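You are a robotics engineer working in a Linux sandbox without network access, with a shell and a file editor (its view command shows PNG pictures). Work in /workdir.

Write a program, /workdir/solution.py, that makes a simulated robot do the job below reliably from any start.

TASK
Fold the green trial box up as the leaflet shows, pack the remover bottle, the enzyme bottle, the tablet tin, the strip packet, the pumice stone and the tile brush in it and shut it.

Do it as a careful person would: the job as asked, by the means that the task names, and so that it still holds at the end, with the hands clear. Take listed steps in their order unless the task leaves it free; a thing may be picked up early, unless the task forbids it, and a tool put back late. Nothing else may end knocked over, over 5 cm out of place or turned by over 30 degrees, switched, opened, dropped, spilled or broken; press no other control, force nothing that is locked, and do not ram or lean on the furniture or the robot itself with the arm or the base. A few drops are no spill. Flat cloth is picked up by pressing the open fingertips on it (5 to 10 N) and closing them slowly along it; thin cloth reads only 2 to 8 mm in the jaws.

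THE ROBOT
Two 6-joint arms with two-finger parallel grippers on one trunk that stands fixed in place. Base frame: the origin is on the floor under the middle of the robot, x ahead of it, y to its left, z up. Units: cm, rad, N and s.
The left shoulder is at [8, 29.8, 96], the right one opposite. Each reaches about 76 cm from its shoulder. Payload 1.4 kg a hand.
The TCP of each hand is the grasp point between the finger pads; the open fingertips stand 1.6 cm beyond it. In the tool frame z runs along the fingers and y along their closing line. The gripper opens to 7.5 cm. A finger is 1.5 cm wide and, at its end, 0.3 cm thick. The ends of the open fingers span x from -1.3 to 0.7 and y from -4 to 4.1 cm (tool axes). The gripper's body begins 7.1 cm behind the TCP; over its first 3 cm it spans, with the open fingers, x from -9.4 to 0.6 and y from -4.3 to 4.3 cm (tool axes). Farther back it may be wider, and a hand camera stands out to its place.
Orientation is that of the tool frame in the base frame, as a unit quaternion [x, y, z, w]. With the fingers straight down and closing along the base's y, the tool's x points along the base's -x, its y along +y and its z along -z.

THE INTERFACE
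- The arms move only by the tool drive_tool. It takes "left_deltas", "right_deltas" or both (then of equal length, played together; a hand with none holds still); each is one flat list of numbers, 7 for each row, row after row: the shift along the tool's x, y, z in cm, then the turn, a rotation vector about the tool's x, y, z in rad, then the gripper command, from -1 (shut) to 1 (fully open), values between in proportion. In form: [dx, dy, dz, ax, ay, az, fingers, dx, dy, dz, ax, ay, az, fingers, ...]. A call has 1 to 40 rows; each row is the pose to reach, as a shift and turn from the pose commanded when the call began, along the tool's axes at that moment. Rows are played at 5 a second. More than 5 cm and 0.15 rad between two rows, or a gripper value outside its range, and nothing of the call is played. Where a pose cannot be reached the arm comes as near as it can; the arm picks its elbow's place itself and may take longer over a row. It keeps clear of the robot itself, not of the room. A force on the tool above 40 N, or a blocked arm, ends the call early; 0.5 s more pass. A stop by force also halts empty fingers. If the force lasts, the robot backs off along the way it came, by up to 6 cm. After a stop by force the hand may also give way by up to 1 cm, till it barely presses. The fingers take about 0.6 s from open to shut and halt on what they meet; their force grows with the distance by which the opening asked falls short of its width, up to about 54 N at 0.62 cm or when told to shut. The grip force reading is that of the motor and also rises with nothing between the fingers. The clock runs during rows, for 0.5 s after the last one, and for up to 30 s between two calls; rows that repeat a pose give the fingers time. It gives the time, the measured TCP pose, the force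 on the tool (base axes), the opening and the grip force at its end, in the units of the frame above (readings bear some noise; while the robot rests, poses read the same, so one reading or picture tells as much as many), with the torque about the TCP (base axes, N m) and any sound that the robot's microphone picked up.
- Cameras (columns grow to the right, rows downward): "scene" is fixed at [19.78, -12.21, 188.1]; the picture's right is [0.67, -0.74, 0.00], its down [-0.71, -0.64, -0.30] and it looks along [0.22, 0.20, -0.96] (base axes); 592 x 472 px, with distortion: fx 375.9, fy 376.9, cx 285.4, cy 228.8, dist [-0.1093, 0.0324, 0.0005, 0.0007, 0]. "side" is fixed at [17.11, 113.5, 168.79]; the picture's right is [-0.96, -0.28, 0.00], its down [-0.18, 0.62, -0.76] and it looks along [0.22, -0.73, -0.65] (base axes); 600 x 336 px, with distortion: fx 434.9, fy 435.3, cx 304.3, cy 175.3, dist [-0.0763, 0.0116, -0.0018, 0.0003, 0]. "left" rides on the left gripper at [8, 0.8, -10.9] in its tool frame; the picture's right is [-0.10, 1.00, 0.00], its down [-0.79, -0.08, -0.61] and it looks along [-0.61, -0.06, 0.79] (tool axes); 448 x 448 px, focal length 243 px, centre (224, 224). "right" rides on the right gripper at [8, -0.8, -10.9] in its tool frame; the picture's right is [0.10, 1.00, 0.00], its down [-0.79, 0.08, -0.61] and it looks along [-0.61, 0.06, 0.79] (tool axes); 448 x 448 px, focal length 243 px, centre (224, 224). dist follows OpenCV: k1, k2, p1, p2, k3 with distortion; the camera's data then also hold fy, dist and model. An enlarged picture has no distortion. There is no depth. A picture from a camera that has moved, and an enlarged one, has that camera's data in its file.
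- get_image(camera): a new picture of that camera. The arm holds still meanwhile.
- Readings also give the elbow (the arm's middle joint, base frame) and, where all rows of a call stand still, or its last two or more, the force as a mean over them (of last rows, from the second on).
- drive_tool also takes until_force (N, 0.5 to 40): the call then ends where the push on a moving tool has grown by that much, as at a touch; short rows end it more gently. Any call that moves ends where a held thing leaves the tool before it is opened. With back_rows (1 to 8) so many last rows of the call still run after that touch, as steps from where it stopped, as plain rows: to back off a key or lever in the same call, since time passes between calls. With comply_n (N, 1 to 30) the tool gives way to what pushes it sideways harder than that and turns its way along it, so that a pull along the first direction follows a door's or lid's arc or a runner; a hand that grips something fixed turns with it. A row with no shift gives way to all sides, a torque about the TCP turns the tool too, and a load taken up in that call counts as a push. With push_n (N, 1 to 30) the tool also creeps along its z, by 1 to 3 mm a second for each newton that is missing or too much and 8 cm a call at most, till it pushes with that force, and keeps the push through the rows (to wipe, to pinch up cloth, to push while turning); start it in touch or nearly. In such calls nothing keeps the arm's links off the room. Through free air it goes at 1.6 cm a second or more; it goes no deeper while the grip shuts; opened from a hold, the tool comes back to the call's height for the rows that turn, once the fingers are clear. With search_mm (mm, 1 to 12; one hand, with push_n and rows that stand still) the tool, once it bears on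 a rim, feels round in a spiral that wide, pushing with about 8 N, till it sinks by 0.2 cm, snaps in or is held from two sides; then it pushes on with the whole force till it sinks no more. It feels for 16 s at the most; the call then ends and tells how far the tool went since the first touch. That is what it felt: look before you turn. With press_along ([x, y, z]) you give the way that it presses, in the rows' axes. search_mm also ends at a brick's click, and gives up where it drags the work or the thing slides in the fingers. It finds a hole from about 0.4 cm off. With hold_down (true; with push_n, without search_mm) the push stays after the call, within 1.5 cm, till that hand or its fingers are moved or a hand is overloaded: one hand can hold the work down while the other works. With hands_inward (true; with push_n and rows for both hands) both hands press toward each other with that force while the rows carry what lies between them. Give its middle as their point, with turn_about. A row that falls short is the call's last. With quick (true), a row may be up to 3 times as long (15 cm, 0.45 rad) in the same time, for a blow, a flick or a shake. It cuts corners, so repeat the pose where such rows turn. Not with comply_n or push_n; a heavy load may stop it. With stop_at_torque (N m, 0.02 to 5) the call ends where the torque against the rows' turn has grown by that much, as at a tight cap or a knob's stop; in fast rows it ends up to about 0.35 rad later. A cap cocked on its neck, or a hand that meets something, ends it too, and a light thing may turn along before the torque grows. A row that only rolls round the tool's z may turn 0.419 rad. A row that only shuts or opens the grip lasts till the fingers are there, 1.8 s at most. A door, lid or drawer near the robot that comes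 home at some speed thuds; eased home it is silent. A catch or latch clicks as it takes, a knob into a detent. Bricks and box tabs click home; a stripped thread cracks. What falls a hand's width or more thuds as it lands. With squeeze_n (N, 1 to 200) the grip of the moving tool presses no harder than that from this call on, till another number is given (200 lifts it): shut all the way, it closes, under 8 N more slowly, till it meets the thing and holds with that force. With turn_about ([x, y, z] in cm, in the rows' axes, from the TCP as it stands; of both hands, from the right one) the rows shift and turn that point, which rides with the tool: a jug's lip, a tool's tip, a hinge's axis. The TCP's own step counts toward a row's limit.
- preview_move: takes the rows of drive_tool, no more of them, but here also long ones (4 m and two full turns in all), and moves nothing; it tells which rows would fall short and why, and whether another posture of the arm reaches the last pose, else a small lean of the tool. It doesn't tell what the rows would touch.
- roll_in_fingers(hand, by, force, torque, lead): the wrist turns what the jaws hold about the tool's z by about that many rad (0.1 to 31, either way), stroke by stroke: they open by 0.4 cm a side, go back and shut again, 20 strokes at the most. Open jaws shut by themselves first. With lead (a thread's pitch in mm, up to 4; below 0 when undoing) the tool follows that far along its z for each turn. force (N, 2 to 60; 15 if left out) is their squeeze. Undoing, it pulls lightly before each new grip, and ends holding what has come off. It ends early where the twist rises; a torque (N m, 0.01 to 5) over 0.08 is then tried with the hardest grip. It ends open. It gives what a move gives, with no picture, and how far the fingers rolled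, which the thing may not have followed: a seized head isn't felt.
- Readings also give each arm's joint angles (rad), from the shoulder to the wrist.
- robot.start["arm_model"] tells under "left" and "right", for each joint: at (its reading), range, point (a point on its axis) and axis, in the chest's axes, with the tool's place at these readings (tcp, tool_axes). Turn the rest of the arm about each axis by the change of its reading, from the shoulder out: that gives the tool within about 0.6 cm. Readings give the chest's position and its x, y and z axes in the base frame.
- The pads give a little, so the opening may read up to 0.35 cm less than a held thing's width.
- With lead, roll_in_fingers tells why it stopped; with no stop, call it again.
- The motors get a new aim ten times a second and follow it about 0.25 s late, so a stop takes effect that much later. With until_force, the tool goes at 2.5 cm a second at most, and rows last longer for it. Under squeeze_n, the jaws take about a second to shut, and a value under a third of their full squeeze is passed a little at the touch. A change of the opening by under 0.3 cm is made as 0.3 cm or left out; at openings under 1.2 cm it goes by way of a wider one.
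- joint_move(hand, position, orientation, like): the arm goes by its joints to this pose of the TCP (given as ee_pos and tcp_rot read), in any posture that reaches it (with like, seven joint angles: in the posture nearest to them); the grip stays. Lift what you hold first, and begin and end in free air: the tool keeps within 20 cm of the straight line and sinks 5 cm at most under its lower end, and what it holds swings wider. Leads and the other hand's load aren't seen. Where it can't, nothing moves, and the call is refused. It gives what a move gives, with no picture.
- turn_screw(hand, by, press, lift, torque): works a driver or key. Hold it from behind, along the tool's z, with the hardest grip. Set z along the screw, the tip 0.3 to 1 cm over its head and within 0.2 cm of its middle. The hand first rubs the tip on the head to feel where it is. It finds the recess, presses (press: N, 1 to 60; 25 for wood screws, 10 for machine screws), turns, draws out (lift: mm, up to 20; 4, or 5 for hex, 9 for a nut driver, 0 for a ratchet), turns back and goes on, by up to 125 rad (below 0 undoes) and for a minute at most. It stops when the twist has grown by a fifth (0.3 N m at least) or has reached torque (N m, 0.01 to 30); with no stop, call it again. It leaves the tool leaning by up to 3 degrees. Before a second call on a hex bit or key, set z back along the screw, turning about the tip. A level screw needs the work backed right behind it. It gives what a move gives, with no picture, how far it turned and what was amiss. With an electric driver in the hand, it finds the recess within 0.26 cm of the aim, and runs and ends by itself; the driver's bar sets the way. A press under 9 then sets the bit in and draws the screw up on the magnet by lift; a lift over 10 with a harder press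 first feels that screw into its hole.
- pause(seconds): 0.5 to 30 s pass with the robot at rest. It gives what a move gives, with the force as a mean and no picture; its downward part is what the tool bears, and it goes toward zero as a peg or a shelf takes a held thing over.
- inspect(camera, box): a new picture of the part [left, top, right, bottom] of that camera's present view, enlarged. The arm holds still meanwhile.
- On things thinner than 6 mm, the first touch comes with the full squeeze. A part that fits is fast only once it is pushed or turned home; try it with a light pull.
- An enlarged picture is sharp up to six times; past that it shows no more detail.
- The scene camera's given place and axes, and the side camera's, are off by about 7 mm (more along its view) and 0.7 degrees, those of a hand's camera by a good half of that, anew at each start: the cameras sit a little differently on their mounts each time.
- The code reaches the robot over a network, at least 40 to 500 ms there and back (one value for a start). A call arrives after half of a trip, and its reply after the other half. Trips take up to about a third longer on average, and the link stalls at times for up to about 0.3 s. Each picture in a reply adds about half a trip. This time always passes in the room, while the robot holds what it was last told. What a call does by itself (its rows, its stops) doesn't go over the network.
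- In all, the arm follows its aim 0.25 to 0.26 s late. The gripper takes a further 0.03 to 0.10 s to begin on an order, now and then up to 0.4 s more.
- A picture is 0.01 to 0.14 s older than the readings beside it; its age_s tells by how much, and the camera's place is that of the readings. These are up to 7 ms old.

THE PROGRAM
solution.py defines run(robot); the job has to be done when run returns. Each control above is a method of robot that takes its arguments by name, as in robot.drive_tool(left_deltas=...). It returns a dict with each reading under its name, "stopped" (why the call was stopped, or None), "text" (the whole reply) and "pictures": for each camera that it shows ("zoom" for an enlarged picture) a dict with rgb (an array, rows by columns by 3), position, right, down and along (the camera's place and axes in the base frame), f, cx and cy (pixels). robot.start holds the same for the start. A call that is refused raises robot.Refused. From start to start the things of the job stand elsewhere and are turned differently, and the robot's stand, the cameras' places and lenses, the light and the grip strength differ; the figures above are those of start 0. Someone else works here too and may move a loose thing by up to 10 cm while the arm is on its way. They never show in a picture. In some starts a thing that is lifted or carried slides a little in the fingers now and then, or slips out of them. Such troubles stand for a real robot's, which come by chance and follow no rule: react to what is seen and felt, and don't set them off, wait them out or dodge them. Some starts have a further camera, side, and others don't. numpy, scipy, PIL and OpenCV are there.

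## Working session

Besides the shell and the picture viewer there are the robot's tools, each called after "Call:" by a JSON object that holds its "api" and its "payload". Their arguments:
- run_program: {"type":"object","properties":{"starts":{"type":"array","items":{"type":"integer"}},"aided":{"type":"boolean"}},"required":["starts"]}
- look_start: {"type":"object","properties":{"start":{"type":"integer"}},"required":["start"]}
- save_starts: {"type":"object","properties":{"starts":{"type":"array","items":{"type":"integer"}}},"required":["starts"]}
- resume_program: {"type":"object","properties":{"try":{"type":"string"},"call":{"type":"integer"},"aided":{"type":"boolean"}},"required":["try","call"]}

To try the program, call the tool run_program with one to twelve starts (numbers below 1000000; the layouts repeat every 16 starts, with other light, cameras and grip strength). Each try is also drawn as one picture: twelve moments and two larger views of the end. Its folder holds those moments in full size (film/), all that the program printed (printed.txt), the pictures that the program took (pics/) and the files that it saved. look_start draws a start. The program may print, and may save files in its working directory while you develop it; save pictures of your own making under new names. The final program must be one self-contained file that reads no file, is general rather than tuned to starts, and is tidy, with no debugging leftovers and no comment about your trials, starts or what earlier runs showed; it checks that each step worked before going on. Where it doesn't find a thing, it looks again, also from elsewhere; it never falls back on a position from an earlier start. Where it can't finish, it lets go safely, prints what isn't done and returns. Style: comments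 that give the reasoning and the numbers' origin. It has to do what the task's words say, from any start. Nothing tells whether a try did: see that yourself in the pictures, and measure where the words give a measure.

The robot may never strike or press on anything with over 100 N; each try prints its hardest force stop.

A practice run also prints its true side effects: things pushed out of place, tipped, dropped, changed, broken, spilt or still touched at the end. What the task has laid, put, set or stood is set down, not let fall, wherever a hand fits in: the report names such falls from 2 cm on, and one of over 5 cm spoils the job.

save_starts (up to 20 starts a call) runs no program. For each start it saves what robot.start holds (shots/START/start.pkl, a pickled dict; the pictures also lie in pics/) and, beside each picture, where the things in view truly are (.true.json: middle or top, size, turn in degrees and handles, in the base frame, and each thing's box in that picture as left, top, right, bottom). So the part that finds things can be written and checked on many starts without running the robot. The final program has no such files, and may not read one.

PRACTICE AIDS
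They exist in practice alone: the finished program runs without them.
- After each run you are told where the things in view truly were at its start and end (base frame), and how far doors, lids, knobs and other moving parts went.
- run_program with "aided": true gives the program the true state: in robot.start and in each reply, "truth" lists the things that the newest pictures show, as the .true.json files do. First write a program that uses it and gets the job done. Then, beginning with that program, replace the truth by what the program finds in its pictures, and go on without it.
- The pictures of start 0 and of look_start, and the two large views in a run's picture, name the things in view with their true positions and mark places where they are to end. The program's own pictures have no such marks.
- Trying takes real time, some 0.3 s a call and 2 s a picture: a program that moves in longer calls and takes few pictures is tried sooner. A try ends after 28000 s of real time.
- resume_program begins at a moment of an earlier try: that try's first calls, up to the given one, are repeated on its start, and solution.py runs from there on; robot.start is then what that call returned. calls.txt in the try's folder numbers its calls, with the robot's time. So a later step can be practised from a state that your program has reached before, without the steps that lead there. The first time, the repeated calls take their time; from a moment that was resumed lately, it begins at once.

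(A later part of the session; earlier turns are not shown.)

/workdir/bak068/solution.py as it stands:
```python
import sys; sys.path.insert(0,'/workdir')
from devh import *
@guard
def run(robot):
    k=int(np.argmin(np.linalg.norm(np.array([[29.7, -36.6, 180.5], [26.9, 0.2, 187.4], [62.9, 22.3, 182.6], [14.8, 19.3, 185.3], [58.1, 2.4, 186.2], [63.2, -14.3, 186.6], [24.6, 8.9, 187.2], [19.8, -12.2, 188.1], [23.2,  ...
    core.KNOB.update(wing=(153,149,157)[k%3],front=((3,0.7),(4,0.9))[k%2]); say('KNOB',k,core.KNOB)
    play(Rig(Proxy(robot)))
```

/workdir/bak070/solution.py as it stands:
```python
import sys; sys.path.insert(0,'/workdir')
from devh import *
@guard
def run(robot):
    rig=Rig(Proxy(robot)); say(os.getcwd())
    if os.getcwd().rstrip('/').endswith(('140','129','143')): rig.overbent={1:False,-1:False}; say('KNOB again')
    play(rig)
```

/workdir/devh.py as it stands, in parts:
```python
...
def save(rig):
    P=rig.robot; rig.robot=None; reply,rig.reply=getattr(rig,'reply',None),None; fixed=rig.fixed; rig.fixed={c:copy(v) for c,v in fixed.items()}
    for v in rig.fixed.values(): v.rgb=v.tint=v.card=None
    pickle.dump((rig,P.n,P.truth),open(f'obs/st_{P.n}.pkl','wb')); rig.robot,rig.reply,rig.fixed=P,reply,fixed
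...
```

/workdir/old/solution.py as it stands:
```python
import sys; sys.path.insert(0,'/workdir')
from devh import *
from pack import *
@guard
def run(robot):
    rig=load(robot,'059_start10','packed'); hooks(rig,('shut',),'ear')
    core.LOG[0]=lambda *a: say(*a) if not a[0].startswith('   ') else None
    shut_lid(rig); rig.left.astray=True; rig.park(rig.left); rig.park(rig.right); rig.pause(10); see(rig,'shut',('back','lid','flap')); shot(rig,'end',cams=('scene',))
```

View /tmp/ends.png

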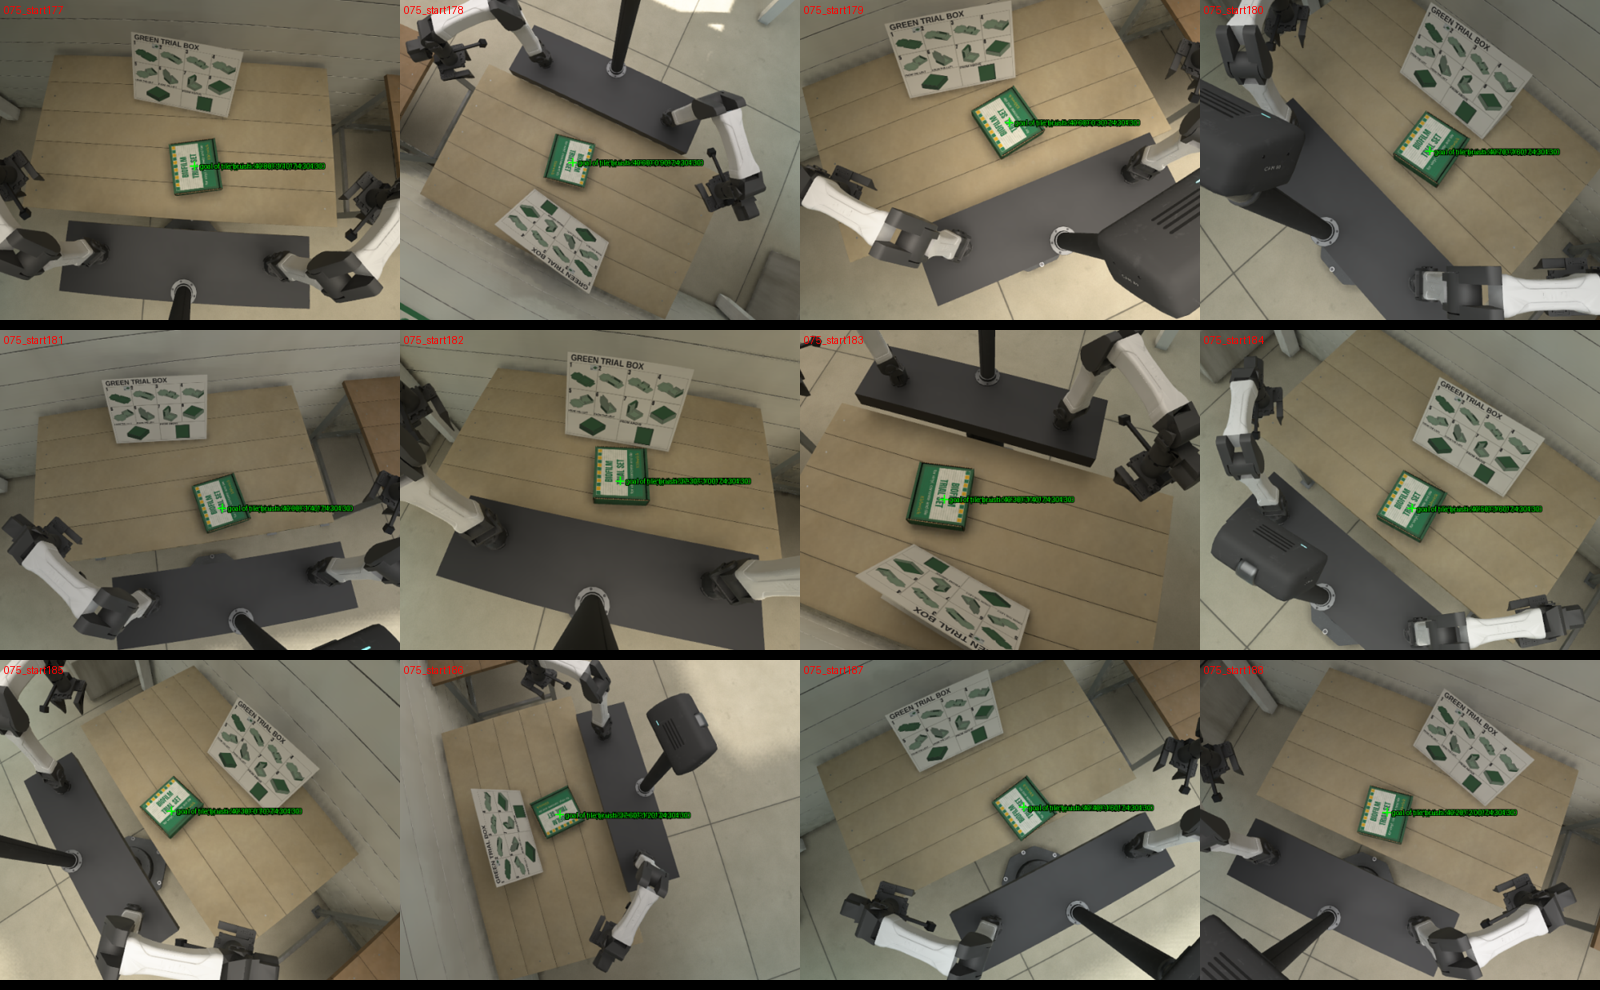

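```bash
cd /workdir; python - <<'E'
from PIL import Image, ImageDraw
fs=['runs/075_start178/pics/435_zoom.png','runs/075_start178/pics/437_zoom.png','runs/075_start178/pics/442_zoom.png','runs/075_start178/pics/444_zoom.png',
    'runs/075_start181/pics/440_zoom.png','runs/075_start181/pics/447_zoom.png','runs/075_start181/pics/449_zoom.png','runs/075_start181/pics/454_zoom.png']
W=400
m=Image.new('RGB',(4*W,2*W))
for i,f in enumerate(fs):
    im=Image.open(f).convert('RGB'); im.thumbnail((W,W)); ImageDraw.Draw(im).text((3,3),f[9:],fill=(255,0,0)); m.paste(im,((i%4)*W,(i//4)*W))
m.save('/tmp/in.png')
E
ls runs/075_start178/pics | grep zoom | tail -22; ls runs/075_start181/pics | grep zoom | tail -22
```

```text
396_zoom.json
396_zoom.png
406_zoom.json
406_zoom.png
412_zoom.json
412_zoom.png
421_zoom.json
421_zoom.png
427_zoom.json
427_zoom.png
435_zoom.json
435_zoom.png
437_zoom.json
437_zoom.png
442_zoom.json
442_zoom.png
444_zoom.json
444_zoom.png
450_zoom.json
450_zoom.png
467_zoom.json
467_zoom.png
416_zoom.json
416_zoom.png
422_zoom.json
422_zoom.png
431_zoom.json
431_zoom.png
433_zoom.json
433_zoom.png
438_zoom.json
438_zoom.png
440_zoom.json
440_zoom.png
447_zoom.json
447_zoom.png
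449_zoom.json
449_zoom.png
454_zoom.json
454_zoom.png
462_zoom.json
462_zoom.png
480_zoom.json
480_zoom.png
```

View /tmp/in.png

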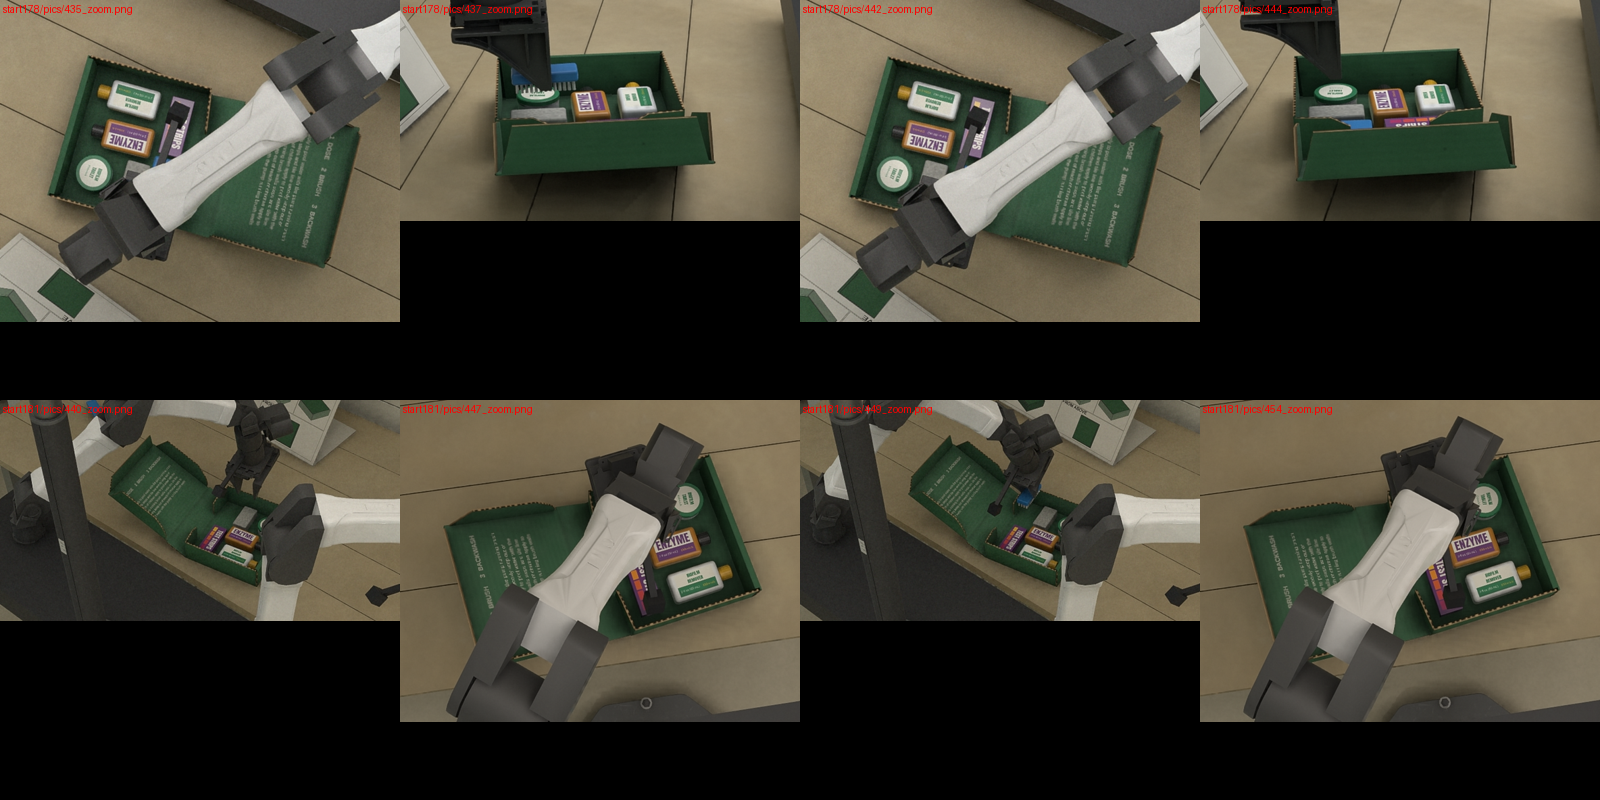

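```bash
cd /workdir; cmp solution.py runs/075_start188/solution.py && echo "solution.py is the one that ran"; grep -n "^import\|^from" solution.py; grep -n "open(\|np.load\|pickle\|imread\|imwrite\|truth" solution.py; for s in 180 184; do echo == $s; grep -n -i "thud\|left the tool" runs/075_start$s/calls.txt | cut -c1-260; done
```

```text
solution.py is the one that ran
16:import re
17:from collections import namedtuple
18:from contextlib import suppress
19:from copy import copy
20:from itertools import islice, product
22:import cv2
23:import numpy as np
24:from scipy.spatial import cKDTree
25:from scipy.spatial.distance import cdist
26:from scipy.spatial.transform import Rotation
== 180
== 184
```

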